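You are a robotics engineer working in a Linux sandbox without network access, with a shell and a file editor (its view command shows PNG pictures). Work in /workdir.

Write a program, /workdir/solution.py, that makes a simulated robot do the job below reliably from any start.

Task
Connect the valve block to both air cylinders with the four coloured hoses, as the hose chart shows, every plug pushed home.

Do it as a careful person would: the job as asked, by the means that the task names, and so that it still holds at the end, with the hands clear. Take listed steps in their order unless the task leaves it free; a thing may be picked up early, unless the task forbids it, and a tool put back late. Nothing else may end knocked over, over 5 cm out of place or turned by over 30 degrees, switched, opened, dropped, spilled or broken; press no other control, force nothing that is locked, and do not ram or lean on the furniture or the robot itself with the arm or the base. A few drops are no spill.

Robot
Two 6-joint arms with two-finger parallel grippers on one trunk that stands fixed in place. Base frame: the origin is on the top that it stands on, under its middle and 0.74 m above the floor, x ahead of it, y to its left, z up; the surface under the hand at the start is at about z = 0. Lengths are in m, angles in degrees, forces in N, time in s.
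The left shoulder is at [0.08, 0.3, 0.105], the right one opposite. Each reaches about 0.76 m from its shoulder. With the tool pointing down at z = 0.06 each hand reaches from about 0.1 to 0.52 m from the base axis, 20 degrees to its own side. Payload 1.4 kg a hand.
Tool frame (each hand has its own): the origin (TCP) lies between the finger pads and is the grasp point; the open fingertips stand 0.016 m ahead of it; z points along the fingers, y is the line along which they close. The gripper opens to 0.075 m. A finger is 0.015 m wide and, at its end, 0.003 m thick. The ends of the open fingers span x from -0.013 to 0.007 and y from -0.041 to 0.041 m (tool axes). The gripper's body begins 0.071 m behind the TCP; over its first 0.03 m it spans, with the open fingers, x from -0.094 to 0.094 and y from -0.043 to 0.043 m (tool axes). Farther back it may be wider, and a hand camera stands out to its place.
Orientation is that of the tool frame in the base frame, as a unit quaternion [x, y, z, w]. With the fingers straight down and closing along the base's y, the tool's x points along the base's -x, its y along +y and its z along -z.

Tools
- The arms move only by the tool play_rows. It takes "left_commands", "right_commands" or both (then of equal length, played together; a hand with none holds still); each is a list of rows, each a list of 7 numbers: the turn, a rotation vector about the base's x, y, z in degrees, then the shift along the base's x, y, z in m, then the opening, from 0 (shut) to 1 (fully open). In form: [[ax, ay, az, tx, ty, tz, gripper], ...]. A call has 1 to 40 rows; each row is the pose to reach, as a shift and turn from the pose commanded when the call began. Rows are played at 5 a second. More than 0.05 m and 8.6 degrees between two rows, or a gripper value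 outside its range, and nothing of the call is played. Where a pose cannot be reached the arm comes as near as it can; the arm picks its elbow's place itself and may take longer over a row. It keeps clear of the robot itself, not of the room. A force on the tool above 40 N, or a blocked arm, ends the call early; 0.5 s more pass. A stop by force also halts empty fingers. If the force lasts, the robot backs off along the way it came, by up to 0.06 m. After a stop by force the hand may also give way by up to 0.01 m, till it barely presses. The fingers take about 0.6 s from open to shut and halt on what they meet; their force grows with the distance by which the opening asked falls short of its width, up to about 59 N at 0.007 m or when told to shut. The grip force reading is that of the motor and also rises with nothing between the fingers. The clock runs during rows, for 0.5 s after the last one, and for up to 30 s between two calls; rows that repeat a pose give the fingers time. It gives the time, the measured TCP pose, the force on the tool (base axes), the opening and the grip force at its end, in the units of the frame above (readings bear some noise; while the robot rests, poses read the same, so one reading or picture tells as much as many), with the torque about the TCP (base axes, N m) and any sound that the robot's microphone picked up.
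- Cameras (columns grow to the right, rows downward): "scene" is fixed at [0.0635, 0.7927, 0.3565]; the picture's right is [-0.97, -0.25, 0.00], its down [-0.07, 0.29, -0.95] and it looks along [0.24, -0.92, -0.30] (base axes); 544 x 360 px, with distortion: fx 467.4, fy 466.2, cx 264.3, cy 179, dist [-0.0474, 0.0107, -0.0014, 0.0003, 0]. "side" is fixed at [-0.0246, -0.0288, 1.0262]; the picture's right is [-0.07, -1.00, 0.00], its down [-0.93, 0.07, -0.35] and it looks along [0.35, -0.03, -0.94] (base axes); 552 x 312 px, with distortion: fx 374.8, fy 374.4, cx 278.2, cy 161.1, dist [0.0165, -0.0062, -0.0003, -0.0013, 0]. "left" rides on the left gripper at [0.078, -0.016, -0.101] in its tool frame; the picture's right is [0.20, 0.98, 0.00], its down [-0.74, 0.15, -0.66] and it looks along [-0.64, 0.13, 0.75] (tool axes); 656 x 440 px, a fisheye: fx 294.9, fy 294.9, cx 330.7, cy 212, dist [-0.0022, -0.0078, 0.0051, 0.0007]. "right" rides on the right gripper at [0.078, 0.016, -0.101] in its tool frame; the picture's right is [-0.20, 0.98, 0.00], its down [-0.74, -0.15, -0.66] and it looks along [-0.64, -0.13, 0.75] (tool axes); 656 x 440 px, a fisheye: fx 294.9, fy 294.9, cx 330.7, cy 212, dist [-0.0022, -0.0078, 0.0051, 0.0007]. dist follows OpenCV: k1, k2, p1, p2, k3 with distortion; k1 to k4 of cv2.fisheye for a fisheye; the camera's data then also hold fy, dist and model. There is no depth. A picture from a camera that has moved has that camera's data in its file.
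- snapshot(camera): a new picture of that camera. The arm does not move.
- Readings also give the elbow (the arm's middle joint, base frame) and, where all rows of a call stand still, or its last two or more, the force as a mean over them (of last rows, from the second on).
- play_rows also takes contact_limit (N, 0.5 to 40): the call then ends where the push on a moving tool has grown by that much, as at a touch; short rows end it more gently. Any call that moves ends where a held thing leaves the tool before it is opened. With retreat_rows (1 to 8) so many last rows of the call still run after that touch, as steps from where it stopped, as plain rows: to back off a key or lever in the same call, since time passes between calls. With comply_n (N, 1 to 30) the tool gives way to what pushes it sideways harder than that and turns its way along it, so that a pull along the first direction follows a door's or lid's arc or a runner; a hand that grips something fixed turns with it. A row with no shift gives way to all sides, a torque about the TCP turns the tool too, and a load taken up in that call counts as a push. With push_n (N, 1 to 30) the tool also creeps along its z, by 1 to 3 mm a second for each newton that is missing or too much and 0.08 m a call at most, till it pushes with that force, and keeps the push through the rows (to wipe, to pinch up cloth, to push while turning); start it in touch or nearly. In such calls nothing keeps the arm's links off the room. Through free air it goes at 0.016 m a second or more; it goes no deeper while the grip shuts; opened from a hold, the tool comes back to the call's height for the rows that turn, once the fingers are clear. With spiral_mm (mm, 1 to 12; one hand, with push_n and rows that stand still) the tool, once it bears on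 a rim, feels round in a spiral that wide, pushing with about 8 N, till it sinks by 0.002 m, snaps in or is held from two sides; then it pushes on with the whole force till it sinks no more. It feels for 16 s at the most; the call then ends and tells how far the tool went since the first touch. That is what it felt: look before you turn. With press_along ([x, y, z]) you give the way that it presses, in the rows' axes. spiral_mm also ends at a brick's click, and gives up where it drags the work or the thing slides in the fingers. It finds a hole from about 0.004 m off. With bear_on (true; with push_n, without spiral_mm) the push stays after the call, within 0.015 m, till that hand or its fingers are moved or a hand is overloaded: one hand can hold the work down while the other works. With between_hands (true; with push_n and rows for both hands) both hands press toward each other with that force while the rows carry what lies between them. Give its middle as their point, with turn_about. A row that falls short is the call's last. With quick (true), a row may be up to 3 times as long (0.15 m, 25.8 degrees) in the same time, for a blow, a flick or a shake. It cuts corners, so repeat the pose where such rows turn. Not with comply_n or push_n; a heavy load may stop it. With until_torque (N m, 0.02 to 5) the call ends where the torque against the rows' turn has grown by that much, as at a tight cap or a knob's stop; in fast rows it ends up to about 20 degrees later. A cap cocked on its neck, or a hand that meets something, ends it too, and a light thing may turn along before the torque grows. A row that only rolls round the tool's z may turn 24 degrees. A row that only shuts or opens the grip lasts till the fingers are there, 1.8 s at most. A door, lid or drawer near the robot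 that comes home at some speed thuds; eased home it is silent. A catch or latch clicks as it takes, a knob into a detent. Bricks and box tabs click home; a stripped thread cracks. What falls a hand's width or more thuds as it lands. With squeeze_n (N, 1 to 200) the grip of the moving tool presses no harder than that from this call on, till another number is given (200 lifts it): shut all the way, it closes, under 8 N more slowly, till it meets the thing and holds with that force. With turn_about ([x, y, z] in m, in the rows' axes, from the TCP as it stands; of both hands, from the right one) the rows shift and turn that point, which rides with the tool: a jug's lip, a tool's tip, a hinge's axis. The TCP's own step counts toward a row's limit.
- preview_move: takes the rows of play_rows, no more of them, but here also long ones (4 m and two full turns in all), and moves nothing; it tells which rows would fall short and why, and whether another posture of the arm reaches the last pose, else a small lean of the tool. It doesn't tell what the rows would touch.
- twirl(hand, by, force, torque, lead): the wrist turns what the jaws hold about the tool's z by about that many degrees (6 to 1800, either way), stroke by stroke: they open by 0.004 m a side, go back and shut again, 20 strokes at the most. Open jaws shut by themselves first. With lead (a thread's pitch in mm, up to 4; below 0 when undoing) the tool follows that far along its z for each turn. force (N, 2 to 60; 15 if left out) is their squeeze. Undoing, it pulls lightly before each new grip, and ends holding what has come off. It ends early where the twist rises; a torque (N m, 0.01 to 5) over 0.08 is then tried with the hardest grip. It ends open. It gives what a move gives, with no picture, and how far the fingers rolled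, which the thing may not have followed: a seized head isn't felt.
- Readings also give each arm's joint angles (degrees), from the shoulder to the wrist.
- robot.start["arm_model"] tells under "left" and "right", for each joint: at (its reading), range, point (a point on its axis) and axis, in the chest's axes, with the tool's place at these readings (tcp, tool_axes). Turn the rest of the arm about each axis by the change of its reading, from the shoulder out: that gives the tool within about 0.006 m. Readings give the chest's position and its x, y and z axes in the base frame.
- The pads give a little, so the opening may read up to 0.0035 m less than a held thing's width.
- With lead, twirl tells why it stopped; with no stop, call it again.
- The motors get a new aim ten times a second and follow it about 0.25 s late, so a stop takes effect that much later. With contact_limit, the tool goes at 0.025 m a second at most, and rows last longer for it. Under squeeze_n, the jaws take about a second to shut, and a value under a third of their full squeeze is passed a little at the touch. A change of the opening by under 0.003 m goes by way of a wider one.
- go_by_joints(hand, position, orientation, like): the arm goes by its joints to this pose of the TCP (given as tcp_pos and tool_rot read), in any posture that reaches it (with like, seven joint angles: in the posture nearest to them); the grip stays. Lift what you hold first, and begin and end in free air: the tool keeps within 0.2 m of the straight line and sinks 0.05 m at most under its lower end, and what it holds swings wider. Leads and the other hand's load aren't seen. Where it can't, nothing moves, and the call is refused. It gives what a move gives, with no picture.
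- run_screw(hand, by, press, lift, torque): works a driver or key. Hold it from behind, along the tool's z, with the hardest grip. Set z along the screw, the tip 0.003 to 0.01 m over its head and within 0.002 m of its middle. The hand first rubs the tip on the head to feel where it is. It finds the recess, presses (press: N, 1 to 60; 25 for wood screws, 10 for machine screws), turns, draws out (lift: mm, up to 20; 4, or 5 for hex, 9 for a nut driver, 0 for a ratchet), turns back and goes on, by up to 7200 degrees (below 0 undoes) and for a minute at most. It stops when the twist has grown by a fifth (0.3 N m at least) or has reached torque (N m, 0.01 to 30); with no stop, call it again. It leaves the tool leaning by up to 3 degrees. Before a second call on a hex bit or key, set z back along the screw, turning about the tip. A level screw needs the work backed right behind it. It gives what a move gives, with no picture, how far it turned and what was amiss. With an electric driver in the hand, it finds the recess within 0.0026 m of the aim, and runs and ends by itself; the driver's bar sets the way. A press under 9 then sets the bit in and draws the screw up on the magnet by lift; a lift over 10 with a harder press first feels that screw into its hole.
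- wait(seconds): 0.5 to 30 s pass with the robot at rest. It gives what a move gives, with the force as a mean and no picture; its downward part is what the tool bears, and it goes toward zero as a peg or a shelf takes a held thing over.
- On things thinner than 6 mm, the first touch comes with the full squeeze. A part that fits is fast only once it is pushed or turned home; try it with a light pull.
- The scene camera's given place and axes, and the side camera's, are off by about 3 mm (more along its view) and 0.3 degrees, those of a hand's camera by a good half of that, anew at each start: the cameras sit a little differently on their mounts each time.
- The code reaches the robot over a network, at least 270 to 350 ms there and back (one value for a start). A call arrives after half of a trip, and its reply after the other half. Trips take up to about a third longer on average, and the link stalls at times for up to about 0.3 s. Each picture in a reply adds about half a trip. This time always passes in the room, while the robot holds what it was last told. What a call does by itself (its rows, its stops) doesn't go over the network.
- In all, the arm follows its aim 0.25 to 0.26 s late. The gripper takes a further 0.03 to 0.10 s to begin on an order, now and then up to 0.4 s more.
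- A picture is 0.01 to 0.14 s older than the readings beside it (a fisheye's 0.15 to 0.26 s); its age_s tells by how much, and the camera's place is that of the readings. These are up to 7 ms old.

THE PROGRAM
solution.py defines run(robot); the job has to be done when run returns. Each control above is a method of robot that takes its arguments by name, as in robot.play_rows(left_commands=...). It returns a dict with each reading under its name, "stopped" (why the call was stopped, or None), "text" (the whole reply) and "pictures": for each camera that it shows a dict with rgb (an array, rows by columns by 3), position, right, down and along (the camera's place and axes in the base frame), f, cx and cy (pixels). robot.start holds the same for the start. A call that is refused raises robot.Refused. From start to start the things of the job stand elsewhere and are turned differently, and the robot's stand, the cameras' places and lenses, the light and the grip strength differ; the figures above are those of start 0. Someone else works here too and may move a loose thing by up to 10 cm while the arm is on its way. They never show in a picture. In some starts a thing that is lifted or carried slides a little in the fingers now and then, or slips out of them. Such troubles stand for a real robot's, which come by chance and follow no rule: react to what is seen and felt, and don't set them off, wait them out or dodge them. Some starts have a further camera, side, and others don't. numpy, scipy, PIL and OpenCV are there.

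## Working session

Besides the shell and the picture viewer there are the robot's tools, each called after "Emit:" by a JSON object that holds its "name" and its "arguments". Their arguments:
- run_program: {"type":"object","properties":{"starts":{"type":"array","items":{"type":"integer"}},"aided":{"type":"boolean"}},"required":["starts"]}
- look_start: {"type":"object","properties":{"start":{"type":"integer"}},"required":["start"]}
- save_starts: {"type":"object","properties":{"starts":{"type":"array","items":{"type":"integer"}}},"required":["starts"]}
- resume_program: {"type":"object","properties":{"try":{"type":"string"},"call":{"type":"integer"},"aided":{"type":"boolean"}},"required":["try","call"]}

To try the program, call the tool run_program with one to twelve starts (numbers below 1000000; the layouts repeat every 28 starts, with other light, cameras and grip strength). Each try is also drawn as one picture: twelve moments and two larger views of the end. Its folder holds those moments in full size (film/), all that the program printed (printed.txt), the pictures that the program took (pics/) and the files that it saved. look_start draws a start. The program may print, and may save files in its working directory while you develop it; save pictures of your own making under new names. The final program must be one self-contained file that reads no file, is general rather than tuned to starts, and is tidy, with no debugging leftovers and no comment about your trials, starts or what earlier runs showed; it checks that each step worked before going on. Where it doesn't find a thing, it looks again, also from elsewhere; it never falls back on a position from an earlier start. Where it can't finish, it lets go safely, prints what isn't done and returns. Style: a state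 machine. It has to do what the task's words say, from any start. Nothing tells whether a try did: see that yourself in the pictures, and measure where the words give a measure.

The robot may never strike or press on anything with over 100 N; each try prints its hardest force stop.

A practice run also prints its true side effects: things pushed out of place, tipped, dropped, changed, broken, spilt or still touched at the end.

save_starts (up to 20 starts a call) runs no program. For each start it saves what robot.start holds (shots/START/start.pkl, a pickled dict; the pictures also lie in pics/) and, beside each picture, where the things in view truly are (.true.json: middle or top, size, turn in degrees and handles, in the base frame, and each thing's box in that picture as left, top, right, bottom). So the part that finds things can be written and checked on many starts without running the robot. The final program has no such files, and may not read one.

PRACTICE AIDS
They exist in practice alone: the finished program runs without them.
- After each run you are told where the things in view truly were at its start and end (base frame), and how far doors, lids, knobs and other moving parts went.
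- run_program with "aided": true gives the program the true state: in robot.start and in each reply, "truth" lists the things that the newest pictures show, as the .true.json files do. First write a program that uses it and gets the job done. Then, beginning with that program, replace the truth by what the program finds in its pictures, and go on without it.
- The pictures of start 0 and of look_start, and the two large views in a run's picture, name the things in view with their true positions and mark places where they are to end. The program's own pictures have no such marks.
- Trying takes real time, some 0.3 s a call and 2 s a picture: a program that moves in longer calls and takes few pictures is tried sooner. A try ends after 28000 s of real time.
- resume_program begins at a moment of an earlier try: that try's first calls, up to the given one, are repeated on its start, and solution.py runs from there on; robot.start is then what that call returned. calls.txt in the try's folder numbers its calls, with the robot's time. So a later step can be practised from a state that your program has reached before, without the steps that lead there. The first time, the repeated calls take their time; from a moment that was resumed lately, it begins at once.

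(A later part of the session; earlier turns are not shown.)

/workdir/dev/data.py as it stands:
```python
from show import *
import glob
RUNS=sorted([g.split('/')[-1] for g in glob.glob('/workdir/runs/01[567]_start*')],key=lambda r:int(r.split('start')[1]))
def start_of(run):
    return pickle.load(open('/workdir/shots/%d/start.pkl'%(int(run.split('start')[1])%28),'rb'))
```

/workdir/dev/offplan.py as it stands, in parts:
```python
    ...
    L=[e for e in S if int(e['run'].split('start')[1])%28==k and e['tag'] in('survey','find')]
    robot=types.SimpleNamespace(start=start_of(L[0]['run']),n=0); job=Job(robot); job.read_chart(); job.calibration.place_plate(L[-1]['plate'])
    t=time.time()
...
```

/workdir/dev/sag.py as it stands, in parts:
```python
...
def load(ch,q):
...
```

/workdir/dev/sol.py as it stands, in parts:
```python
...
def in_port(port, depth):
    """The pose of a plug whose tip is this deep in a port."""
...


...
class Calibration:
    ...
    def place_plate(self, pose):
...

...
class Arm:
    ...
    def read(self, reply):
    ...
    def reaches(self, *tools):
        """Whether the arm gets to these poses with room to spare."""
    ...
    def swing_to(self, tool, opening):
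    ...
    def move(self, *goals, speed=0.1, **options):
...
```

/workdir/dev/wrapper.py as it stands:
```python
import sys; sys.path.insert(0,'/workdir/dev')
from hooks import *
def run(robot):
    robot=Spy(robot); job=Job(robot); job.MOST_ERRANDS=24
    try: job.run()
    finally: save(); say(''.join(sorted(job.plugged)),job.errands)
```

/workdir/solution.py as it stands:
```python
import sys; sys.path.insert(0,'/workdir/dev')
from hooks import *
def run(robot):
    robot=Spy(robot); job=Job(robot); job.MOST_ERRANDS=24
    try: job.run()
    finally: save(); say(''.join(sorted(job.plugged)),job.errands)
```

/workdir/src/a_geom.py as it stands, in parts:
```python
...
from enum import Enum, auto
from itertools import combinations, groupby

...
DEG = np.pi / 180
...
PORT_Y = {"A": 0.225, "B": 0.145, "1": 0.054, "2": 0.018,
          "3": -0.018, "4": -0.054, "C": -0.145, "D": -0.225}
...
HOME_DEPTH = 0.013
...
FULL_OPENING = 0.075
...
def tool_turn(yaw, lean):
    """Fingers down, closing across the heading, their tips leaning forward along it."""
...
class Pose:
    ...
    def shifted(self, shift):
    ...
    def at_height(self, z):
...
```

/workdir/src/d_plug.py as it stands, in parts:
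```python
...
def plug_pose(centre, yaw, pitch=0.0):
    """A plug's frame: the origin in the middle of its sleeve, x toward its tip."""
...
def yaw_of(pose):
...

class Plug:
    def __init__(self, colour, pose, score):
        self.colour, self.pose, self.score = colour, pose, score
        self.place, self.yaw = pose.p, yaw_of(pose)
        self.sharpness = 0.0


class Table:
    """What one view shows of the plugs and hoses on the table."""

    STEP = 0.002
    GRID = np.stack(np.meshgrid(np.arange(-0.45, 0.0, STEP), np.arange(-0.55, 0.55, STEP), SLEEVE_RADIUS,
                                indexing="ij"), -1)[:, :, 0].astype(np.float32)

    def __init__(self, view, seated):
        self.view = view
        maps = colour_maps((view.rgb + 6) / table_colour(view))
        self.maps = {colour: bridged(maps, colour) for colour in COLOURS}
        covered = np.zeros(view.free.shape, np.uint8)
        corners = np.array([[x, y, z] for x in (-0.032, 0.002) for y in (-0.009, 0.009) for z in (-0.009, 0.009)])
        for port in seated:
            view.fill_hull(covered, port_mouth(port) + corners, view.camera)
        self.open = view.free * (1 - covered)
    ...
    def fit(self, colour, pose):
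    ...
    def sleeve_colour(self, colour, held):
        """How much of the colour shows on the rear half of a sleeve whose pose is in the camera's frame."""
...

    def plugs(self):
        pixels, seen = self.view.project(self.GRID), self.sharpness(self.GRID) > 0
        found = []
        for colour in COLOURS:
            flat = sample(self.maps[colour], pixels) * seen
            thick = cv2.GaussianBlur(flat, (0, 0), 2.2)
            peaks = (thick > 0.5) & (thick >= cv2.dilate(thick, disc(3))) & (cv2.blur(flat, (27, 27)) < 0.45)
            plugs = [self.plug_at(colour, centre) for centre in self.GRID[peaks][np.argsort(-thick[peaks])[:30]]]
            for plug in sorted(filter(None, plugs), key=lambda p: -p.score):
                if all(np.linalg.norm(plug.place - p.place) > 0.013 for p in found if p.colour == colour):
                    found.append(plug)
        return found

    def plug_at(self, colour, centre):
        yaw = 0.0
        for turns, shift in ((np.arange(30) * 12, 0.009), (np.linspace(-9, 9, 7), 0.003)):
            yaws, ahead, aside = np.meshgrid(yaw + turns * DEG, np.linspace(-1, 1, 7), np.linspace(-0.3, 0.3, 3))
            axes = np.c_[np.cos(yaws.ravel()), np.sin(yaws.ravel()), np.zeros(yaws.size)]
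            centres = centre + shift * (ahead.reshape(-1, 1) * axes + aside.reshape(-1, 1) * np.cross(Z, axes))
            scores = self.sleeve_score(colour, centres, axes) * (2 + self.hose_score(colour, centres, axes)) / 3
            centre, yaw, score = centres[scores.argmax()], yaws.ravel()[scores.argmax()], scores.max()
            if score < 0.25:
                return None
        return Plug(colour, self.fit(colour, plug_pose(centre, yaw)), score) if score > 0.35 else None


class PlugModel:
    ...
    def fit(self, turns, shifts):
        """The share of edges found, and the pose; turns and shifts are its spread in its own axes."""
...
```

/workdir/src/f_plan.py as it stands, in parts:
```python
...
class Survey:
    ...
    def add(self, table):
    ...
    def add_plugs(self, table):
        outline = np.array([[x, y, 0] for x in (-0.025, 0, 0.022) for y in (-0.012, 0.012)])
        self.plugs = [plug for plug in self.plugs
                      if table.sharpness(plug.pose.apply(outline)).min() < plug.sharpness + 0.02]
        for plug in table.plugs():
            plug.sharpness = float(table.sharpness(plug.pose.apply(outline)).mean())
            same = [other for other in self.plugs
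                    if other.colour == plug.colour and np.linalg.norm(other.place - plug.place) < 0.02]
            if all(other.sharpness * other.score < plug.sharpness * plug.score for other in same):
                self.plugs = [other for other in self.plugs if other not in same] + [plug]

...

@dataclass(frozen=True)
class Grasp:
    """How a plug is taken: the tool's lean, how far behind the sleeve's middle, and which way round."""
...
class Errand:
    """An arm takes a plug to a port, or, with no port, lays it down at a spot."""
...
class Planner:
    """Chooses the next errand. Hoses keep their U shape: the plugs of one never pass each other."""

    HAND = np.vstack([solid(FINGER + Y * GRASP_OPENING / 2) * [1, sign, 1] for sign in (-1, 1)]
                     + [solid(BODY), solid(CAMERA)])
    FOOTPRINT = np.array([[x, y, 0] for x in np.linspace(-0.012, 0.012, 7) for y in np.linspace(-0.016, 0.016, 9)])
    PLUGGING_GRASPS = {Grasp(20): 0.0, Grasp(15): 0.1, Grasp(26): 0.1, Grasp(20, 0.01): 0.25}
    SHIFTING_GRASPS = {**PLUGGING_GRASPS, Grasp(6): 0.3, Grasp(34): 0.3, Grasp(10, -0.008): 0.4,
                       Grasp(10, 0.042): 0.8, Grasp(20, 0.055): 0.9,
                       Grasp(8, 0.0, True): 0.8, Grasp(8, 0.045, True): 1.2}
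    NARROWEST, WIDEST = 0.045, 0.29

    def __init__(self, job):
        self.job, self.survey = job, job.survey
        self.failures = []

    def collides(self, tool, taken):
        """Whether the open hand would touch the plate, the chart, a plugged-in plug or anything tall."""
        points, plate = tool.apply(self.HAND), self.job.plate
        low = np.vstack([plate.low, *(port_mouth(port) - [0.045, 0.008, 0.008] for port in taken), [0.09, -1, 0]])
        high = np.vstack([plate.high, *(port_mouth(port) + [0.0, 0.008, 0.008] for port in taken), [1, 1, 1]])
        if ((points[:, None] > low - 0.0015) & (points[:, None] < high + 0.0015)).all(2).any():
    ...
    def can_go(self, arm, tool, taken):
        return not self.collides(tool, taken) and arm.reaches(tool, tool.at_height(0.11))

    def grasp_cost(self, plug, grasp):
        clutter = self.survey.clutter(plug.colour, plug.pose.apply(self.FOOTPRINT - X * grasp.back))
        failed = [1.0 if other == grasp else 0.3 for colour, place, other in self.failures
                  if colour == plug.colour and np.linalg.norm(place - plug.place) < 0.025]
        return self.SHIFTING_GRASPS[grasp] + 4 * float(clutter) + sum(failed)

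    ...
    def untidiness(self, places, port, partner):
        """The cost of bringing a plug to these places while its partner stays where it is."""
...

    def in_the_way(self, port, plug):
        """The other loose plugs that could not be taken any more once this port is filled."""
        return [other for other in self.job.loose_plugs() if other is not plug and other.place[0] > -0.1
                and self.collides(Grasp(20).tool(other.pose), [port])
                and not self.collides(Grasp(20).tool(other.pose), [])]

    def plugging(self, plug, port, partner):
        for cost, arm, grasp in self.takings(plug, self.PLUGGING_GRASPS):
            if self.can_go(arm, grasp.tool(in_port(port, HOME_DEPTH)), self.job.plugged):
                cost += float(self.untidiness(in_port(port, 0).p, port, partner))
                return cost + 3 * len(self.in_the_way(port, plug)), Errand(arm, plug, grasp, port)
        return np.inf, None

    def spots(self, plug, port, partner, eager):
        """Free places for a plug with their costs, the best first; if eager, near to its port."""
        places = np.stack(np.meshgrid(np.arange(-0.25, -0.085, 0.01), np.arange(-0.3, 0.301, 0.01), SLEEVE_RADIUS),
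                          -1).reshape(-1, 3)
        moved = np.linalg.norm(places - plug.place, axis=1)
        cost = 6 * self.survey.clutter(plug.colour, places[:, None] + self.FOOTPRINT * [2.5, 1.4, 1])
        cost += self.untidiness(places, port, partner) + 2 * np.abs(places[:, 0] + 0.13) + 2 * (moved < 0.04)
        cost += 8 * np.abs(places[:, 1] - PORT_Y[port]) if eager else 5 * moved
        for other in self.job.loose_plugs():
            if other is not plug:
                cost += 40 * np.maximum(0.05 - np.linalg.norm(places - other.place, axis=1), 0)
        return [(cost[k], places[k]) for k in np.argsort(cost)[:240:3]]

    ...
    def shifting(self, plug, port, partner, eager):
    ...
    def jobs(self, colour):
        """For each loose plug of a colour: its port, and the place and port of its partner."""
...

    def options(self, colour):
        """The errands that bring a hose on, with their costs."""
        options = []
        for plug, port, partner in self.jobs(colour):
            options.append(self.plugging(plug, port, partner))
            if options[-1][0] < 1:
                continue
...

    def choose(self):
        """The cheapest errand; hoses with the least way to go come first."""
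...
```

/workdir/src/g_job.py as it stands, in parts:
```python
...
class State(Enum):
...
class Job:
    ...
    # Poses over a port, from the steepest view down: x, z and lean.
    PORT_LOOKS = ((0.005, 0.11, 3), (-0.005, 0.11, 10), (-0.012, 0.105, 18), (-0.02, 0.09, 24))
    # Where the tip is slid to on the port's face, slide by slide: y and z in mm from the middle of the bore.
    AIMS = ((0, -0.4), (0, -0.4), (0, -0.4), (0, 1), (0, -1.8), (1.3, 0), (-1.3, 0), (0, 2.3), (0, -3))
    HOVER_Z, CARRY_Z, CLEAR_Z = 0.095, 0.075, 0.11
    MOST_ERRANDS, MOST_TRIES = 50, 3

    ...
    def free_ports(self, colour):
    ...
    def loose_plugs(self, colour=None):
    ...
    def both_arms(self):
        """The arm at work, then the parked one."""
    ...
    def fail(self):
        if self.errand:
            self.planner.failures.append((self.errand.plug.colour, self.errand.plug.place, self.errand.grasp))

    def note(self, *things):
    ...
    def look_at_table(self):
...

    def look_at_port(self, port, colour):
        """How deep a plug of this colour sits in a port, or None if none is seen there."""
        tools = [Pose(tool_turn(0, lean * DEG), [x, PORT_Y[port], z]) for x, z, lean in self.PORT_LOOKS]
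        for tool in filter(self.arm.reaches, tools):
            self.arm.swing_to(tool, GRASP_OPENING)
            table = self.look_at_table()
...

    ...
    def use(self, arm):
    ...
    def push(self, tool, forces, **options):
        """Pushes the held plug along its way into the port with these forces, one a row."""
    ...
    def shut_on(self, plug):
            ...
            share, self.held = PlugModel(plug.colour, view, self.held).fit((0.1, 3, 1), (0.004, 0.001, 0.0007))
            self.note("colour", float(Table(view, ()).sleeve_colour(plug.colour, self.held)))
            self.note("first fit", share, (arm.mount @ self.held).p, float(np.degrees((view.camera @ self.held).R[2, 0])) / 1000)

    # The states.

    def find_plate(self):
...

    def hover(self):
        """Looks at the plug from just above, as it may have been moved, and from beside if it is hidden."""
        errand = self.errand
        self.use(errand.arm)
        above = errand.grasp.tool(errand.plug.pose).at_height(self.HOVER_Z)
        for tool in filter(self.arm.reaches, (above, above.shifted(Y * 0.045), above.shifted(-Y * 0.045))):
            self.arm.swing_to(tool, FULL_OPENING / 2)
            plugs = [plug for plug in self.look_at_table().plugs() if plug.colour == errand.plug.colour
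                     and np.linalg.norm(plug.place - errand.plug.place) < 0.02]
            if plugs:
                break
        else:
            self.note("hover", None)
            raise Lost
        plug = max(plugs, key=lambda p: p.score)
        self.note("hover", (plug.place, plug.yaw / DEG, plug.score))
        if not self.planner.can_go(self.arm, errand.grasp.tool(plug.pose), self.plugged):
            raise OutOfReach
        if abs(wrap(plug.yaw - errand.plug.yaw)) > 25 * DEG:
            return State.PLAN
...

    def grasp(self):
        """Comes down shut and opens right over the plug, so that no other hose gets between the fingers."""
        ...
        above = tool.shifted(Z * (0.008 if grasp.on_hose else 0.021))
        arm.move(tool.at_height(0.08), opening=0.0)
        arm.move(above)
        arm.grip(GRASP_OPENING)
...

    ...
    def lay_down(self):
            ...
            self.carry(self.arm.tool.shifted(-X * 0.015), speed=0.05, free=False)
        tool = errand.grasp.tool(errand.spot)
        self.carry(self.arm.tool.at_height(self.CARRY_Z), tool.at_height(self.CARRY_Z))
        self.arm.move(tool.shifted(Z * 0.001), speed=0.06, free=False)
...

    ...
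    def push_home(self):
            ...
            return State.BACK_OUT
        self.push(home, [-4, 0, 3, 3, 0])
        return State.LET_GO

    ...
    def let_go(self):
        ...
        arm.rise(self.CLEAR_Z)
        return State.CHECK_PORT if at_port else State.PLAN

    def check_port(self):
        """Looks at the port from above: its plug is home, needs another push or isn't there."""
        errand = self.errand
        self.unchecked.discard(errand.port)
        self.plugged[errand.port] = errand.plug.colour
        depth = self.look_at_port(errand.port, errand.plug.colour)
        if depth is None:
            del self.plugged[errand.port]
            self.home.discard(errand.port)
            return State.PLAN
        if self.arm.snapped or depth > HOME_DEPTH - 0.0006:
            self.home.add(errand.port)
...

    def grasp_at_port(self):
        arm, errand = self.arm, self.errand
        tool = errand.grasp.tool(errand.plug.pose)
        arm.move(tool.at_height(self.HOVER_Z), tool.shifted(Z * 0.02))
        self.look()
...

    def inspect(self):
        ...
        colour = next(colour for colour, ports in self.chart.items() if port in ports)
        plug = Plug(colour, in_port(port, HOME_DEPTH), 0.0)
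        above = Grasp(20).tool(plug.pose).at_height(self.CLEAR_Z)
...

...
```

View /workdir/dev/z.png

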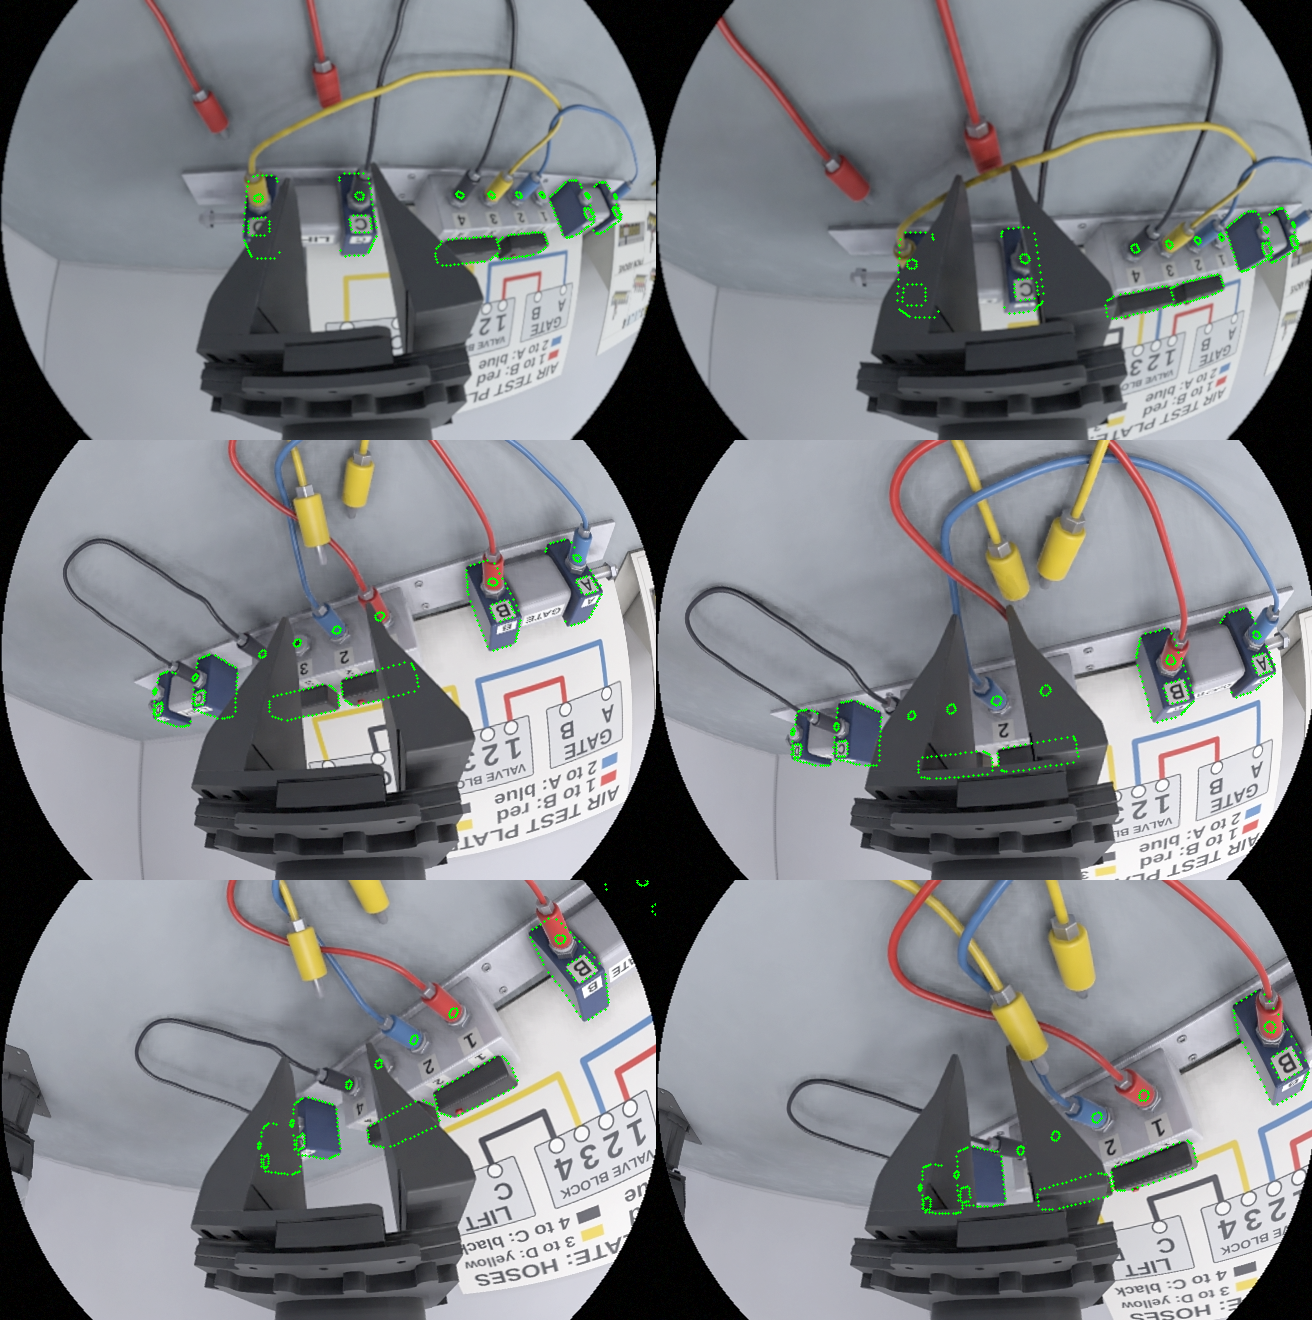

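```bash
cd /workdir && python3 - <<'E'
def edit(p,*pairs):
    p='/workdir/src/'+p; s=open(p).read()
    for a,b in pairs:
        if isinstance(a,tuple): i=s.index(a[0]); j=s.index(a[1],i); s=s[:i]+b+s[j:]
        else:
            assert s.count(a)==1,(p,a,s.count(a)); s=s.replace(a,b)
    open(p,'w').write(s)
edit('a_geom.py',("from itertools","from functools import cached_property\nfrom itertools"))
edit('d_plug.py',
(("class Plug:","class Table:"),'''class Plug:
    """A plug as one view shows it: put on the table, along the line of sight from the eye."""

    def __init__(self, colour, pose, score, eye=None):
        self.colour, self.pose, self.score, self.eye = colour, pose, score, eye
        self.place, self.yaw = pose.p, yaw_of(pose)
        self.sharpness = 0.0

    def distance(self, other):
        return np.linalg.norm(self.place - other.place)

    def raised(self, other):
        """This plug at the height that a second view of it gives: it may rest on other hoses."""
        way, other_way = ((plug.eye - plug.place) / (plug.eye - plug.place)[2] for plug in (self, other))
        rise = (other.place - self.place) @ (way - other_way) / np.sum((way - other_way) ** 2)
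        miss = np.linalg.norm(other.place - self.place - rise * (way - other_way))
        if not 0.004 < rise < 0.045 or miss > 0.005:
            return self
        return Plug(self.colour, self.pose.shifted(way * rise), self.score, self.eye)


'''),
("    def plugs(self):\n        pixels","    @cached_property\n    def plugs(self):\n        pixels"),
("np.linalg.norm(plug.place - p.place) > 0.013","plug.distance(p) > 0.013"),
("        return Plug(colour, self.fit(colour, plug_pose(centre, yaw)), score) if score > 0.35 else None",
 "        if score < 0.35:\n            return None\n        return Plug(colour, self.fit(colour, plug_pose(centre, yaw)), score, self.view.camera.p)"))
edit('f_plan.py',
("in table.plugs():","in table.plugs:"),
('''            same = [other for other in self.plugs
                    if other.colour == plug.colour and np.linalg.norm(other.place - plug.place) < 0.02]''',
 '''            same = [other for other in self.plugs if other.colour == plug.colour and other.distance(plug) < 0.02]'''),
('''@dataclass(frozen=True)
class Grasp:''','''def over(tool):
    """The pose from which the hand comes down to this one."""
    return tool.shifted(0.012 * tool.R[:, 0]).at_height(0.09)


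@dataclass(frozen=True)
class Grasp:'''),
("Grasp(26): 0.1, Grasp(20, 0.01): 0.25}","Grasp(26): 0.1, Grasp(20, 0.01): 0.25, Grasp(32): 0.3}"),
("Grasp(6): 0.3, Grasp(34): 0.3, Grasp(10, -0.008): 0.4,","Grasp(6): 0.3, Grasp(10, -0.008): 0.4,"),
("        self.failures = []\n","        self.failures, self.used_spots = [], []\n"),
("arm.reaches(tool, tool.at_height(0.11))","arm.reaches(tool, over(tool))"),
('''        failed = [1.0 if other == grasp else 0.3 for colour, place, other in self.failures
                  if colour == plug.colour and np.linalg.norm(place - plug.place) < 0.025]''',
 '''        failed = [0.2 + 0.5 * (abs(errand.grasp.back - grasp.back) < 0.01) + 0.4 * (errand.grasp == grasp)
                  for errand in self.failures if errand.plug.colour == plug.colour and errand.plug.distance(plug) < 0.025]'''),
(("    def in_the_way","    def plugging"),'''    def in_the_way(self, port, plug):
        """The other loose plugs that would be hard to take once this port is filled: under its plug or its hose."""
        low, high = sorted(PORT_Y[each] for each in self.job.chart[plug.colour])
        spanned = len(self.job.free_ports(plug.colour)) == 1
        return [other for other in self.job.loose_plugs() if other is not plug and other.place[0] > -self.SPANNED
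                and (spanned and low < other.place[1] < high or self.collides(Grasp(20).tool(other.pose), [port])
                     and not self.collides(Grasp(20).tool(other.pose), []))]

'''),
("    NARROWEST, WIDEST = 0.045, 0.29\n","    NARROWEST, WIDEST = 0.045, 0.29\n    # How far from the ports a plugged-in hose hangs in the air.\n    SPANNED = 0.1\n"),
('''        cost += self.untidiness(places, port, partner) + 2 * np.abs(places[:, 0] + 0.13) + 2 * (moved < 0.04)
''','''        cost += self.untidiness(places, port, partner) + 2 * np.abs(places[:, 0] + 0.14) + 2 * (moved < 0.04)
        cost += (places[:, 0] > -self.SPANNED - 0.025) & (np.abs(places[:, 1]) < 0.245)
        for colour, place in self.used_spots:
            cost += 0.7 * (colour == plug.colour) * (np.linalg.norm(places - place, axis=1) < 0.04)
'''),
(("    def options(self","    def choose"),'''    def steps(self, plug, port, partner):
        """The errands that bring a plug on, with their costs."""
        steps = [self.plugging(plug, port, partner)]
        if steps[0][0] > 1:
            cost, errand = self.shifting(plug, port, partner, True)
            steps.append((cost + 3.2 - 8 * abs(plug.place[1] - PORT_Y[port]), errand))
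        return steps

    def options(self, colour):
        """The errands that bring a hose on or clear its way, with their costs."""
        options = []
        for plug, port, partner in self.jobs(colour):
            options += self.steps(plug, port, partner)
            for other in self.in_the_way(port, plug):
                their_job = next(job for job in self.jobs(other.colour) if job[0] is other)
                cost, errand = self.shifting(*their_job, False)
                options += [(cost + 1.5, errand), *self.steps(*their_job)]
        return options

'''))
edit('g_job.py',
("(-0.02, 0.09, 24))","(-0.02, 0.09, 24), (-0.03, 0.085, 30))"),
("    HOVER_Z, CARRY_Z, CLEAR_Z = 0.095, 0.075, 0.11","    CARRY_Z, CLEAR_Z = 0.075, 0.11"),
("self.planner.failures.append((self.errand.plug.colour, self.errand.plug.place, self.errand.grasp))","self.planner.failures.append(self.errand)"),
('''        tools = [Pose(tool_turn(0, lean * DEG), [x, PORT_Y[port], z]) for x, z, lean in self.PORT_LOOKS]
        for tool in filter(self.arm.reaches, tools):
''','''        for tool in self.port_looks(self.arm, port):
'''),
('''    def look_at_port(self''','''    def port_looks(self, arm, port):
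        tools = (Pose(tool_turn(0, lean * DEG), [x, PORT_Y[port], z]) for x, z, lean in self.PORT_LOOKS)
        return list(filter(arm.reaches, tools))

    def look_at_port(self'''),
('''            self.note("colour", float(Table(view, ()).sleeve_colour(plug.colour, self.held)))
''','''            colour = float(Table(view, ()).sleeve_colour(plug.colour, self.held))
            self.note("colour", colour)
'''),
('''R[2, 0])) / 1000)
''','''R[2, 0])) / 1000)
            if colour < 0.4:
                raise Lost
'''),
(("    def hover(self)","        if not self.planner.can_go(self.arm, errand.grasp.tool(plug.pose)"),'''    def hover(self):
        """Looks at the plug from two places just above it: it may have been moved, or rest on other hoses."""
        errand, seen = self.errand, []
        self.use(errand.arm)
        above = over(errand.grasp.tool(errand.plug.pose))
        aside = 0.045 * above.R[:, 1] * np.sign(above.R[:, 1] @ (self.arm.tool.p - above.p) + 1e-9)
        for tool in filter(self.arm.reaches, (above.shifted(aside), above, above.shifted(-aside))):
            self.arm.swing_to(tool, FULL_OPENING / 2)
            plugs = [plug for plug in self.look_at_table().plugs
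                     if plug.colour == errand.plug.colour and plug.distance(errand.plug) < 0.03]
            seen += sorted(plugs, key=lambda plug: 30 * plug.distance(errand.plug) - plug.score)[:1]
            if len(seen) == 2:
                break
        if not seen:
            self.note("hover", None)
            raise Lost
        plug = seen[1].raised(seen[0]) if len(seen) == 2 else seen[0]
        self.note("hover", (plug.place, plug.yaw / DEG, plug.score), len(seen), seen[0].place - seen[-1].place)
'''),
("        arm.move(tool.at_height(0.08), opening=0.0)\n","        arm.move(over(tool), opening=0.0)\n"),
('''        tool = errand.grasp.tool(errand.spot)
''','''        self.planner.used_spots.append((errand.plug.colour, errand.spot.p))
        tool = errand.grasp.tool(errand.spot)
'''),
("        self.push(home, [-4, 0, 3, 3, 0])\n","        self.push(home, [-3, 3, 8, 12, 12, 6, 2, 0])\n"),
(("        if self.arm.snapped or depth >","    def grasp_at_port"),'''        pushes = self.regrasps.count(errand.port)
        if depth > HOME_DEPTH - 0.0005 - 0.0003 * pushes:
            self.home.add(errand.port)
            return State.PLAN
        errand.plug = Plug(errand.plug.colour, in_port(errand.port, depth), 1.0)
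        grasps = [grasp for grasp in self.planner.PLUGGING_GRASPS
                  if self.planner.can_go(self.arm, grasp.tool(errand.plug.pose), ())]
        if pushes >= self.MOST_TRIES or not grasps:
            return State.PLAN
        self.regrasps.append(errand.port)
        errand.grasp = grasps[pushes % len(grasps)]
        return State.GRASP_AT_PORT

'''),
('''        self.unchecked.discard(errand.port)
''','''        self.unchecked.discard(errand.port)
        self.home.discard(errand.port)
'''),
('''            del self.plugged[errand.port]
            self.home.discard(errand.port)
''','''            del self.plugged[errand.port]
'''),
("arm.move(tool.at_height(self.HOVER_Z), tool.shifted(Z * 0.02))","arm.move(over(tool), tool.shifted(Z * 0.02))"),
(("        plug = Plug(colour, in_port(port, HOME_DEPTH), 0.0)","        return State.CHECK_PORT\n\n    def finish"),'''        self.use(max(self.both_arms(), key=lambda arm: min(len(self.port_looks(arm, port)), 4)))
        self.errand = Errand(self.arm, Plug(colour, in_port(port, HOME_DEPTH), 0.0), Grasp(20), port)
'''))
E
cat > dev/ed.py <<'E'
def edit(p,*pairs):
    p='/workdir/src/'+p; s=open(p).read()
    for a,b in pairs:
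        if isinstance(a,tuple): i=s.index(a[0]); j=s.index(a[1],i); s=s[:i]+b+s[j:]
        else:
            assert s.count(a)==1,(p,a,s.count(a)); s=s.replace(a,b)
    open(p,'w').write(s)
E
bash dev/build.sh; cd dev; sed -i 's/job.read_chart();/job.chart={"red":"1B","blue":"2A","yellow":"3D","black":"4C"};/' offplan.py; python3 offplan.py 4 6 10 11; cat > r1.py <<'E'
from data import *
import types
S=pickle.load(open('set.pkl','rb')); plates={}
for e in S: plates[int(e['run'].split('start')[1])%28]=(e['plate'],e['run'])
for k in (4,10):
    robot=types.SimpleNamespace(start=start_of(plates[k][1]),n=0); job=Job(robot); job.calibration.place_plate(plates[k][0]); arm=job.arms['left']
    say(k,[(g.lean,job.planner.can_go(arm,g.tool(in_port('A',HOME_DEPTH)),[])) for g in job.planner.PLUGGING_GRASPS],len(job.port_looks(arm,'A')),
      [[a.reaches(Pose(tool_turn(yaw*DEG,57*DEG),[x,y,0.2])) for x,y,yaw in job.CHART_LOOKS] for a in job.arms.values()])
E
python3 r1.py
```

```text
4 0.52 1.5 7 right bla(-78,-87,17|0.82) Grasp(lean=20, back=0.004, reverse=False) C 10006
6 0.64 0.7 8 right bla(-84,-120,-22|0.81) Grasp(lean=20, back=0.004, reverse=False) C 5168
10 0.5 1.6 6 left bla(-139,-25,-12|0.93) Grasp(lean=20, back=0.004, reverse=False) C 8748
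11 0.61 7.8 8 left blu(-119,91,2|0.98) Grasp(lean=20, back=0.004, reverse=False) A 4856
4 [(20, False), (15, False), (26, True), (20, False), (32, True)] 2 [[True, True, True, True, True], [False, False, False, True, False]]
10 [(20, False), (15, False), (26, True), (20, False), (32, True)] 1 [[True, True, True, True, True], [False, False, False, True, False]]
```

```bash
cd /workdir && sed -i 's/            if l.startswith(.hover (.) or l.startswith(.pull cam.)/            if l.startswith("chart") and "red" in l: continue\n            if (l.startswith("hover (") and n[2]<8 and n[5]==2 and max(map(abs,n[6:]))<3) or l.startswith("pull cam")/' dev/lg.py && grep -n "hover" dev/lg.py; cp dev/wrapper.py solution.py; nproc
```

```text
21:            if (l.startswith("hover (") and n[2]<8 and n[5]==2 and max(map(abs,n[6:]))<3) or l.startswith("pull cam") or l.startswith('grip 13'): continue
2
```

Emit:
{"name": "run_program", "arguments": {"starts": [4,10,34,39,8,15,21,22], "aided": true}}

```text
start 4: the program ran to its end; ended at 732 s after 342 calls; force stops 0; side effects: none; picture: runs/026_start4/film.png
truly, at the start (base frame, m): yellow air hose middle [0.345, 0.31, 0.004]; yellow hose plug middle [0.457, 0.293, 0.008], turned -120.0 degrees; yellow hose plug middle [0.417, 0.223, 0.008], turned -120.0 degrees; blue air hose middle [0.397, 0.204, 0.003]; blue hose plug middle [0.491, 0.142, 0.008], turned -144.0 degrees; blue hose plug middle [0.426, 0.095, 0.008], turned -144.0 degrees; black air hose middle [0.252, 0.079, 0.003]; black hose plug middle [0.364, 0.062, 0.008], turned -120.0 degrees; black hose plug middle [0.324, -0.008, 0.008], turned -120.0 degrees; red air hose middle [0.167, 0.058, 0.005]; red hose plug middle [0.277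, 0.034, 0.007], turned -122.0 degrees; red hose plug middle [0.234, -0.032, 0.007], turned -123.0 degrees; small yellow cylinder middle [0.566, 0.403, 0.035], turned -141.0 degrees; small yellow cylinder middle [0.633, 0.336, 0.035], turned -128.0 degrees; small yellow cylinder middle [0.615, 0.481, 0.035], turned -131.0 degrees; small yellow cylinder middle [0.682, 0.414, 0.035], turned -138.0 degrees
truly, at the end (base frame, m): yellow air hose middle [0.321, 0.249, 0.003]; yellow hose plug middle [0.458, 0.291, 0.008], turned -85.0 degrees; yellow hose plug middle [0.346, 0.114, 0.009], turned -151.0 degrees; blue air hose middle [0.451, 0.16, 0.018]; blue hose plug middle [0.589, 0.168, 0.036], turned -134.0 degrees; blue hose plug middle [0.443, 0.022, 0.036], turned -136.0 degrees; black air hose middle [0.286, 0.011, 0.018]; black hose plug middle [0.392, -0.03, 0.036], turned -135.0 degrees; black hose plug middle [0.327, -0.094, 0.036], turned -135.0 degrees; red air hose middle [0.407, 0.116, 0.026]; red hose plug middle [0.531, 0.112, 0.036], turned -133.0 degrees; red hose plug middle [0.468, 0.047, 0.036], turned -133.0 degrees
Not done: the yellow hose is not home in port 3.
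Not done: the yellow hose is not home in port D.
124ABC 25

start 10: the program ran to its end; ended at 975 s after 445 calls; force stops 0; side effects: none; picture: runs/026_start10/film.png
truly, at the start (base frame, m): yellow air hose middle [0.349, 0.287, 0.004]; yellow hose plug middle [0.462, 0.283, 0.008], turned -113.0 degrees; yellow hose plug middle [0.431, 0.209, 0.008], turned -112.0 degrees; blue air hose middle [0.432, 0.21, 0.003]; blue hose plug middle [0.534, 0.163, 0.008], turned -136.0 degrees; blue hose plug middle [0.477, 0.107, 0.008], turned -136.0 degrees; black air hose middle [0.299, 0.19, 0.003]; black hose plug middle [0.389, 0.122, 0.008], turned -148.0 degrees; black hose plug middle [0.321, 0.08, 0.008], turned -148.0 degrees; red air hose middle [0.091, -0.105, 0.003]; red hose plug middle [0.201, -0.082, 0.008], turned -99.0 degrees; red hose plug middle [0.188, -0.161, 0.008], turned -99.0 degrees; small yellow cylinder middle [0.566, 0.403, 0.035], turned -141.0 degrees; small yellow cylinder middle [0.633, 0.336, 0.035], turned -128.0 degrees; hose chart middle [0.548, -0.116, 0.133], turned -135.0 degrees; small yellow cylinder middle [0.615, 0.481, 0.035], turned -131.0 degrees
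truly, at the end (base frame, m): yellow air hose middle [0.281, -0.01, 0.022]; yellow hose plug middle [0.417, -0.004, 0.036], turned -135.0 degrees; yellow hose plug middle [0.271, -0.15, 0.036], turned -135.0 degrees; blue air hose middle [0.45, 0.159, 0.018]; blue hose plug middle [0.589, 0.168, 0.036], turned -134.0 degrees; blue hose plug middle [0.443, 0.021, 0.036], turned -135.0 degrees; black air hose middle [0.286, 0.01, 0.018]; black hose plug middle [0.392, -0.029, 0.036], turned -135.0 degrees; black hose plug middle [0.327, -0.094, 0.036], turned -135.0 degrees; red air hose middle [0.593, 0.09, 0.053]; red hose plug middle [0.531, 0.112, 0.036], turned -136.0 degrees; red hose plug middle [0.67, -0.025, 0.015], turned -134.0 degrees; hose chart middle [0.548, -0.116, 0.133], turned -135.0 degrees; small yellow cylinder middle [0.566, 0.403, 0.035], turned -141.0 degrees
Not done: the red hose is not home in port 1.
234ABCD 25

start 34: the program ran to its end; ended at 1147 s after 482 calls; force stops 0; side effects: none; picture: runs/026_start34/film.png
truly, at the start (base frame, m): yellow air hose middle [0.243, 0.146, 0.003]; yellow hose plug middle [0.357, 0.159, 0.008], turned -104.0 degrees; yellow hose plug middle [0.333, 0.082, 0.008], turned -102.0 degrees; blue air hose middle [0.219, 0.08, 0.004]; blue hose plug middle [0.325, 0.119, 0.007], turned -90.0 degrees; blue hose plug middle [0.325, 0.039, 0.007], turned -90.0 degrees; black air hose middle [0.242, -0.035, 0.003]; black hose plug middle [0.354, -0.04, 0.008], turned -113.0 degrees; black hose plug middle [0.323, -0.113, 0.008], turned -113.0 degrees; red air hose middle [0.233, -0.225, 0.003]; red hose plug middle [0.327, -0.163, 0.008], turned -77.0 degrees; red hose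 plug middle [0.345, -0.241, 0.008], turned -77.0 degrees; small yellow cylinder middle [0.31, 0.385, 0.035], turned -83.0 degrees; small yellow cylinder middle [0.385, 0.475, 0.035], turned -88.0 degrees; small yellow cylinder middle [0.215, 0.385, 0.035], turned -96.0 degrees; small yellow cylinder middle [0.29, 0.475, 0.035], turned -93.0 degrees
truly, at the end (base frame, m): yellow air hose middle [0.308, -0.105, 0.022]; yellow hose plug middle [0.397, -0.008, 0.036], turned -90.0 degrees; yellow hose plug middle [0.397, -0.215, 0.036], turned -90.0 degrees; blue air hose middle [0.306, 0.132, 0.018]; blue hose plug middle [0.398, 0.235, 0.036], turned -90.0 degrees; blue hose plug middle [0.398, 0.028, 0.036], turned -91.0 degrees; black air hose middle [0.295, -0.084, 0.017]; black hose plug middle [0.398, -0.044, 0.036], turned -90.0 degrees; black hose plug middle [0.397, -0.135, 0.036], turned -90.0 degrees; red air hose middle [0.294, 0.111, 0.018]; red hose plug middle [0.398, 0.155, 0.036], turned -90.0 degrees; red hose plug middle [0.397, 0.064, 0.036], turned -90.0 degrees; small yellow cylinder middle [0.215, 0.385, 0.035], turned -96.0 degrees; small yellow cylinder middle [0.31, 0.385, 0.035], turned -83.0 degrees; small yellow cylinder middle [0.195, 0.475, 0.035], turned -86.0 degrees; small yellow cylinder middle [0.29, 0.475, 0.035], turned -93.0 degrees
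1234ABCD 15

start 39: the program ran to its end; ended at 1292 s after 547 calls; force stops 0; side effects: none; picture: runs/026_start39/film.png
truly, at the start (base frame, m): yellow air hose middle [0.245, 0.266, 0.003]; yellow hose plug middle [0.357, 0.279, 0.008], turned -104.0 degrees; yellow hose plug middle [0.337, 0.202, 0.008], turned -104.0 degrees; blue air hose middle [0.187, 0.062, 0.005]; blue hose plug middle [0.293, 0.102, 0.007], turned -90.0 degrees; blue hose plug middle [0.293, 0.022, 0.007], turned -91.0 degrees; black air hose middle [0.262, 0.018, 0.003]; black hose plug middle [0.368, 0.056, 0.008], turned -91.0 degrees; black hose plug middle [0.367, -0.024, 0.008], turned -91.0 degrees; red air hose middle [0.244, -0.116, 0.003]; red hose plug middle [0.347, -0.069, 0.008], turned -87.0 degrees; red hose plug middle [0.352, -0.149, 0.008], turned -87.0 degrees; small yellow cylinder middle [0.31, 0.385, 0.035], turned -83.0 degrees; small yellow cylinder middle [0.385, 0.475, 0.035], turned -88.0 degrees; small yellow cylinder middle [0.215, 0.385, 0.035], turned -96.0 degrees; small yellow cylinder middle [0.29, 0.475, 0.035], turned -93.0 degrees
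truly, at the end (base frame, m): yellow air hose middle [0.308, -0.115, 0.026]; yellow hose plug middle [0.397, -0.215, 0.036], turned 95.0 degrees; yellow hose plug middle [0.398, -0.008, 0.036], turned -89.0 degrees; blue air hose middle [0.306, 0.131, 0.018]; blue hose plug middle [0.398, 0.235, 0.036], turned -89.0 degrees; blue hose plug middle [0.398, 0.028, 0.036], turned -90.0 degrees; black air hose middle [0.294, -0.097, 0.019]; black hose plug middle [0.397, -0.044, 0.036], turned -90.0 degrees; black hose plug middle [0.398, -0.135, 0.036], turned -90.0 degrees; red air hose middle [0.349, 0.008, 0.031]; red hose plug middle [0.398, 0.155, 0.036], turned -89.0 degrees; red hose plug middle [0.378, -0.17, 0.015], turned 177.0 degrees; small yellow cylinder middle [0.215, 0.385, 0.035], turned -96.0 degrees; small yellow cylinder middle [0.31, 0.385, 0.035], turned -83.0 degrees; small yellow cylinder middle [0.195, 0.475, 0.035], turned -86.0 degrees; small yellow cylinder middle [0.29, 0.475, 0.035], turned -93.0 degrees
Not done: the red hose is not home in port 1.
234ABCD 25

start 8: the program ran to its end; ended at 1072 s after 467 calls; force stops 0; side effects: none; picture: runs/026_start8/film.png
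truly, at the start (base frame, m): yellow air hose middle [0.137, 0.09, 0.003]; yellow hose plug middle [0.229, 0.156, 0.008], turned -76.0 degrees; yellow hose plug middle [0.249, 0.079, 0.008], turned -75.0 degrees; blue air hose middle [0.226, 0.098, 0.003]; blue hose plug middle [0.338, 0.101, 0.008], turned -109.0 degrees; blue hose plug middle [0.312, 0.025, 0.008], turned -109.0 degrees; black air hose middle [0.171, -0.031, 0.003]; black hose plug middle [0.282, -0.016, 0.008], turned -104.0 degrees; black hose plug middle [0.266, -0.094, 0.008], turned -100.0 degrees; red air hose middle [0.1, -0.095, 0.005]; red hose plug middle [0.215, -0.054, 0.007], turned -88.0 degrees; red hose plug middle [0.193, -0.153, 0.007], turned -95.0 degrees; small yellow cylinder middle [0.31, 0.385, 0.035], turned -83.0 degrees; small yellow cylinder middle [0.385, 0.475, 0.035], turned -88.0 degrees; small yellow cylinder middle [0.215, 0.385, 0.035], turned -96.0 degrees; small yellow cylinder middle [0.29, 0.475, 0.035], turned -93.0 degrees
truly, at the end (base frame, m): yellow air hose middle [0.305, -0.11, 0.022]; yellow hose plug middle [0.397, -0.008, 0.036], turned -90.0 degrees; yellow hose plug middle [0.397, -0.215, 0.036], turned -90.0 degrees; blue air hose middle [0.306, 0.131, 0.018]; blue hose plug middle [0.398, 0.235, 0.036], turned -90.0 degrees; blue hose plug middle [0.398, 0.028, 0.036], turned -90.0 degrees; black air hose middle [0.294, -0.09, 0.017]; black hose plug middle [0.398, -0.044, 0.036], turned -90.0 degrees; black hose plug middle [0.397, -0.135, 0.036], turned -90.0 degrees; red air hose middle [0.297, 0.094, 0.02]; red hose plug middle [0.397, 0.155, 0.036], turned -91.0 degrees; red hose plug middle [0.398, 0.064, 0.036], turned -90.0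 degrees; small yellow cylinder middle [0.215, 0.385, 0.035], turned -96.0 degrees; small yellow cylinder middle [0.31, 0.385, 0.035], turned -83.0 degrees; small yellow cylinder middle [0.195, 0.475, 0.035], turned -86.0 degrees; small yellow cylinder middle [0.29, 0.475, 0.035], turned -93.0 degrees
1234ABCD 15

start 15: the program ran to its end; ended at 839 s after 378 calls; force stops 0; side effects: none; picture: runs/026_start15/film.png
truly, at the start (base frame, m): yellow air hose middle [0.205, 0.226, 0.003]; yellow hose plug middle [0.317, 0.236, 0.008], turned -106.0 degrees; yellow hose plug middle [0.296, 0.159, 0.008], turned -106.0 degrees; blue air hose middle [0.199, 0.042, 0.003]; blue hose plug middle [0.29, 0.109, 0.008], turned -74.0 degrees; blue hose plug middle [0.312, 0.032, 0.008], turned -74.0 degrees; black air hose middle [0.253, -0.066, 0.003]; black hose plug middle [0.354, -0.017, 0.008], turned -85.0 degrees; black hose plug middle [0.361, -0.097, 0.008], turned -85.0 degrees; red air hose middle [0.159, -0.111, 0.004]; red hose plug middle [0.253, -0.049, 0.008], turned -78.0 degrees; red hose plug middle [0.27, -0.127, 0.008], turned -78.0 degrees; small yellow cylinder middle [0.31, 0.385, 0.035], turned -83.0 degrees; small yellow cylinder middle [0.385, 0.475, 0.035], turned -88.0 degrees; small yellow cylinder middle [0.215, 0.385, 0.035], turned -96.0 degrees; small yellow cylinder middle [0.29, 0.475, 0.035], turned -93.0 degrees
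truly, at the end (base frame, m): yellow air hose middle [0.307, -0.109, 0.019]; yellow hose plug middle [0.398, -0.008, 0.036], turned -90.0 degrees; yellow hose plug middle [0.398, -0.215, 0.036], turned -90.0 degrees; blue air hose middle [0.306, 0.131, 0.017]; blue hose plug middle [0.397, 0.235, 0.036], turned -90.0 degrees; blue hose plug middle [0.397, 0.028, 0.035], turned -90.0 degrees; black air hose middle [0.355, -0.022, 0.034]; black hose plug middle [0.398, -0.043, 0.036], turned -93.0 degrees; black hose plug middle [0.398, -0.135, 0.036], turned -92.0 degrees; red air hose middle [0.296, 0.107, 0.019]; red hose plug middle [0.398, 0.155, 0.036], turned -90.0 degrees; red hose plug middle [0.398, 0.063, 0.036], turned -88.0 degrees; small yellow cylinder middle [0.215, 0.385, 0.035], turned -96.0 degrees; small yellow cylinder middle [0.31, 0.385, 0.035], turned -83.0 degrees; small yellow cylinder middle [0.195, 0.475, 0.035], turned -86.0 degrees; small yellow cylinder middle [0.29, 0.475, 0.035], turned -93.0 degrees
1234ABCD 10

start 21: the program ran to its end; ended at 867 s after 390 calls; force stops 0; side effects: none; picture: runs/026_start21/film.png
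truly, at the start (base frame, m): yellow air hose middle [0.184, 0.259, 0.003]; yellow hose plug middle [0.297, 0.266, 0.008], turned -107.0 degrees; yellow hose plug middle [0.273, 0.19, 0.008], turned -107.0 degrees; blue air hose middle [0.162, -0.069, 0.004]; blue hose plug middle [0.237, 0.011, 0.007], turned -64.0 degrees; blue hose plug middle [0.278, -0.061, 0.007], turned -70.0 degrees; black air hose middle [0.239, -0.041, 0.005]; black hose plug middle [0.336, 0.021, 0.008], turned -81.0 degrees; black hose plug middle [0.349, -0.058, 0.008], turned -81.0 degrees; red air hose middle [0.113, -0.093, 0.003]; red hose plug middle [0.217, -0.052, 0.008], turned -86.0 degrees; red hose plug middle [0.219, -0.128, 0.008], turned -88.0 degrees; small yellow cylinder middle [0.31, 0.385, 0.035], turned -83.0 degrees; small yellow cylinder middle [0.385, 0.475, 0.035], turned -88.0 degrees; small yellow cylinder middle [0.215, 0.385, 0.035], turned -96.0 degrees; small yellow cylinder middle [0.29, 0.475, 0.035], turned -93.0 degrees
truly, at the end (base frame, m): yellow air hose middle [0.306, -0.11, 0.018]; yellow hose plug middle [0.398, -0.008, 0.036], turned -90.0 degrees; yellow hose plug middle [0.397, -0.215, 0.036], turned -90.0 degrees; blue air hose middle [0.307, 0.133, 0.019]; blue hose plug middle [0.398, 0.235, 0.036], turned -90.0 degrees; blue hose plug middle [0.398, 0.028, 0.036], turned -91.0 degrees; black air hose middle [0.306, -0.12, 0.034]; black hose plug middle [0.397, -0.044, 0.036], turned -89.0 degrees; black hose plug middle [0.398, -0.135, 0.036], turned -90.0 degrees; red air hose middle [0.294, 0.114, 0.018]; red hose plug middle [0.397, 0.155, 0.036], turned -90.0 degrees; red hose plug middle [0.397, 0.064, 0.036], turned -90.0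 degrees; small yellow cylinder middle [0.215, 0.385, 0.035], turned -96.0 degrees; small yellow cylinder middle [0.31, 0.385, 0.035], turned -83.0 degrees; small yellow cylinder middle [0.195, 0.475, 0.035], turned -86.0 degrees; small yellow cylinder middle [0.29, 0.475, 0.035], turned -93.0 degrees
1234ABCD 12

start 22: the program ran to its end; ended at 1030 s after 452 calls; force stops 0; side effects: none; picture: runs/026_start22/film.png
truly, at the start (base frame, m): yellow air hose middle [0.187, 0.197, 0.003]; yellow hose plug middle [0.299, 0.187, 0.008], turned -116.0 degrees; yellow hose plug middle [0.264, 0.115, 0.008], turned -116.0 degrees; blue air hose middle [0.247, -0.083, 0.005]; blue hose plug middle [0.367, -0.083, 0.007], turned -109.0 degrees; blue hose plug middle [0.32, -0.168, 0.007], turned -115.0 degrees; black air hose middle [0.216, -0.164, 0.003]; black hose plug middle [0.32, -0.116, 0.008], turned -88.0 degrees; black hose plug middle [0.323, -0.203, 0.008], turned -89.0 degrees; red air hose middle [0.244, -0.384, 0.003]; red hose plug middle [0.335, -0.317, 0.008], turned -74.0 degrees; red hose plug middle [0.356, -0.394, 0.008], turned -74.0 degrees; small yellow cylinder middle [0.385, 0.375, 0.035], turned -88.0 degrees; small yellow cylinder middle [0.31, 0.285, 0.035], turned -83.0 degrees; small yellow cylinder middle [0.29, 0.375, 0.035], turned -93.0 degrees; small yellow cylinder middle [0.215, 0.285, 0.035], turned -96.0 degrees
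truly, at the end (base frame, m): yellow air hose middle [0.304, -0.211, 0.024]; yellow hose plug middle [0.398, -0.108, 0.036], turned -90.0 degrees; yellow hose plug middle [0.397, -0.315, 0.036], turned -90.0 degrees; blue air hose middle [0.306, 0.032, 0.018]; blue hose plug middle [0.398, 0.135, 0.036], turned -90.0 degrees; blue hose plug middle [0.397, -0.072, 0.036], turned -91.0 degrees; black air hose middle [0.294, -0.19, 0.018]; black hose plug middle [0.398, -0.144, 0.036], turned -90.0 degrees; black hose plug middle [0.398, -0.235, 0.036], turned -90.0 degrees; red air hose middle [0.294, 0.01, 0.019]; red hose plug middle [0.398, 0.055, 0.036], turned -90.0 degrees; red hose plug middle [0.397, -0.036, 0.036], turned -90.0 degrees; small yellow cylinder middle [0.195, 0.375, 0.035], turned -86.0 degrees; small yellow cylinder middle [0.29, 0.375, 0.035], turned -93.0 degrees; small yellow cylinder middle [0.215, 0.285, 0.035], turned -96.0 degrees; small yellow cylinder middle [0.31, 0.285, 0.035], turned -83.0 degrees
1234ABCD 13
```

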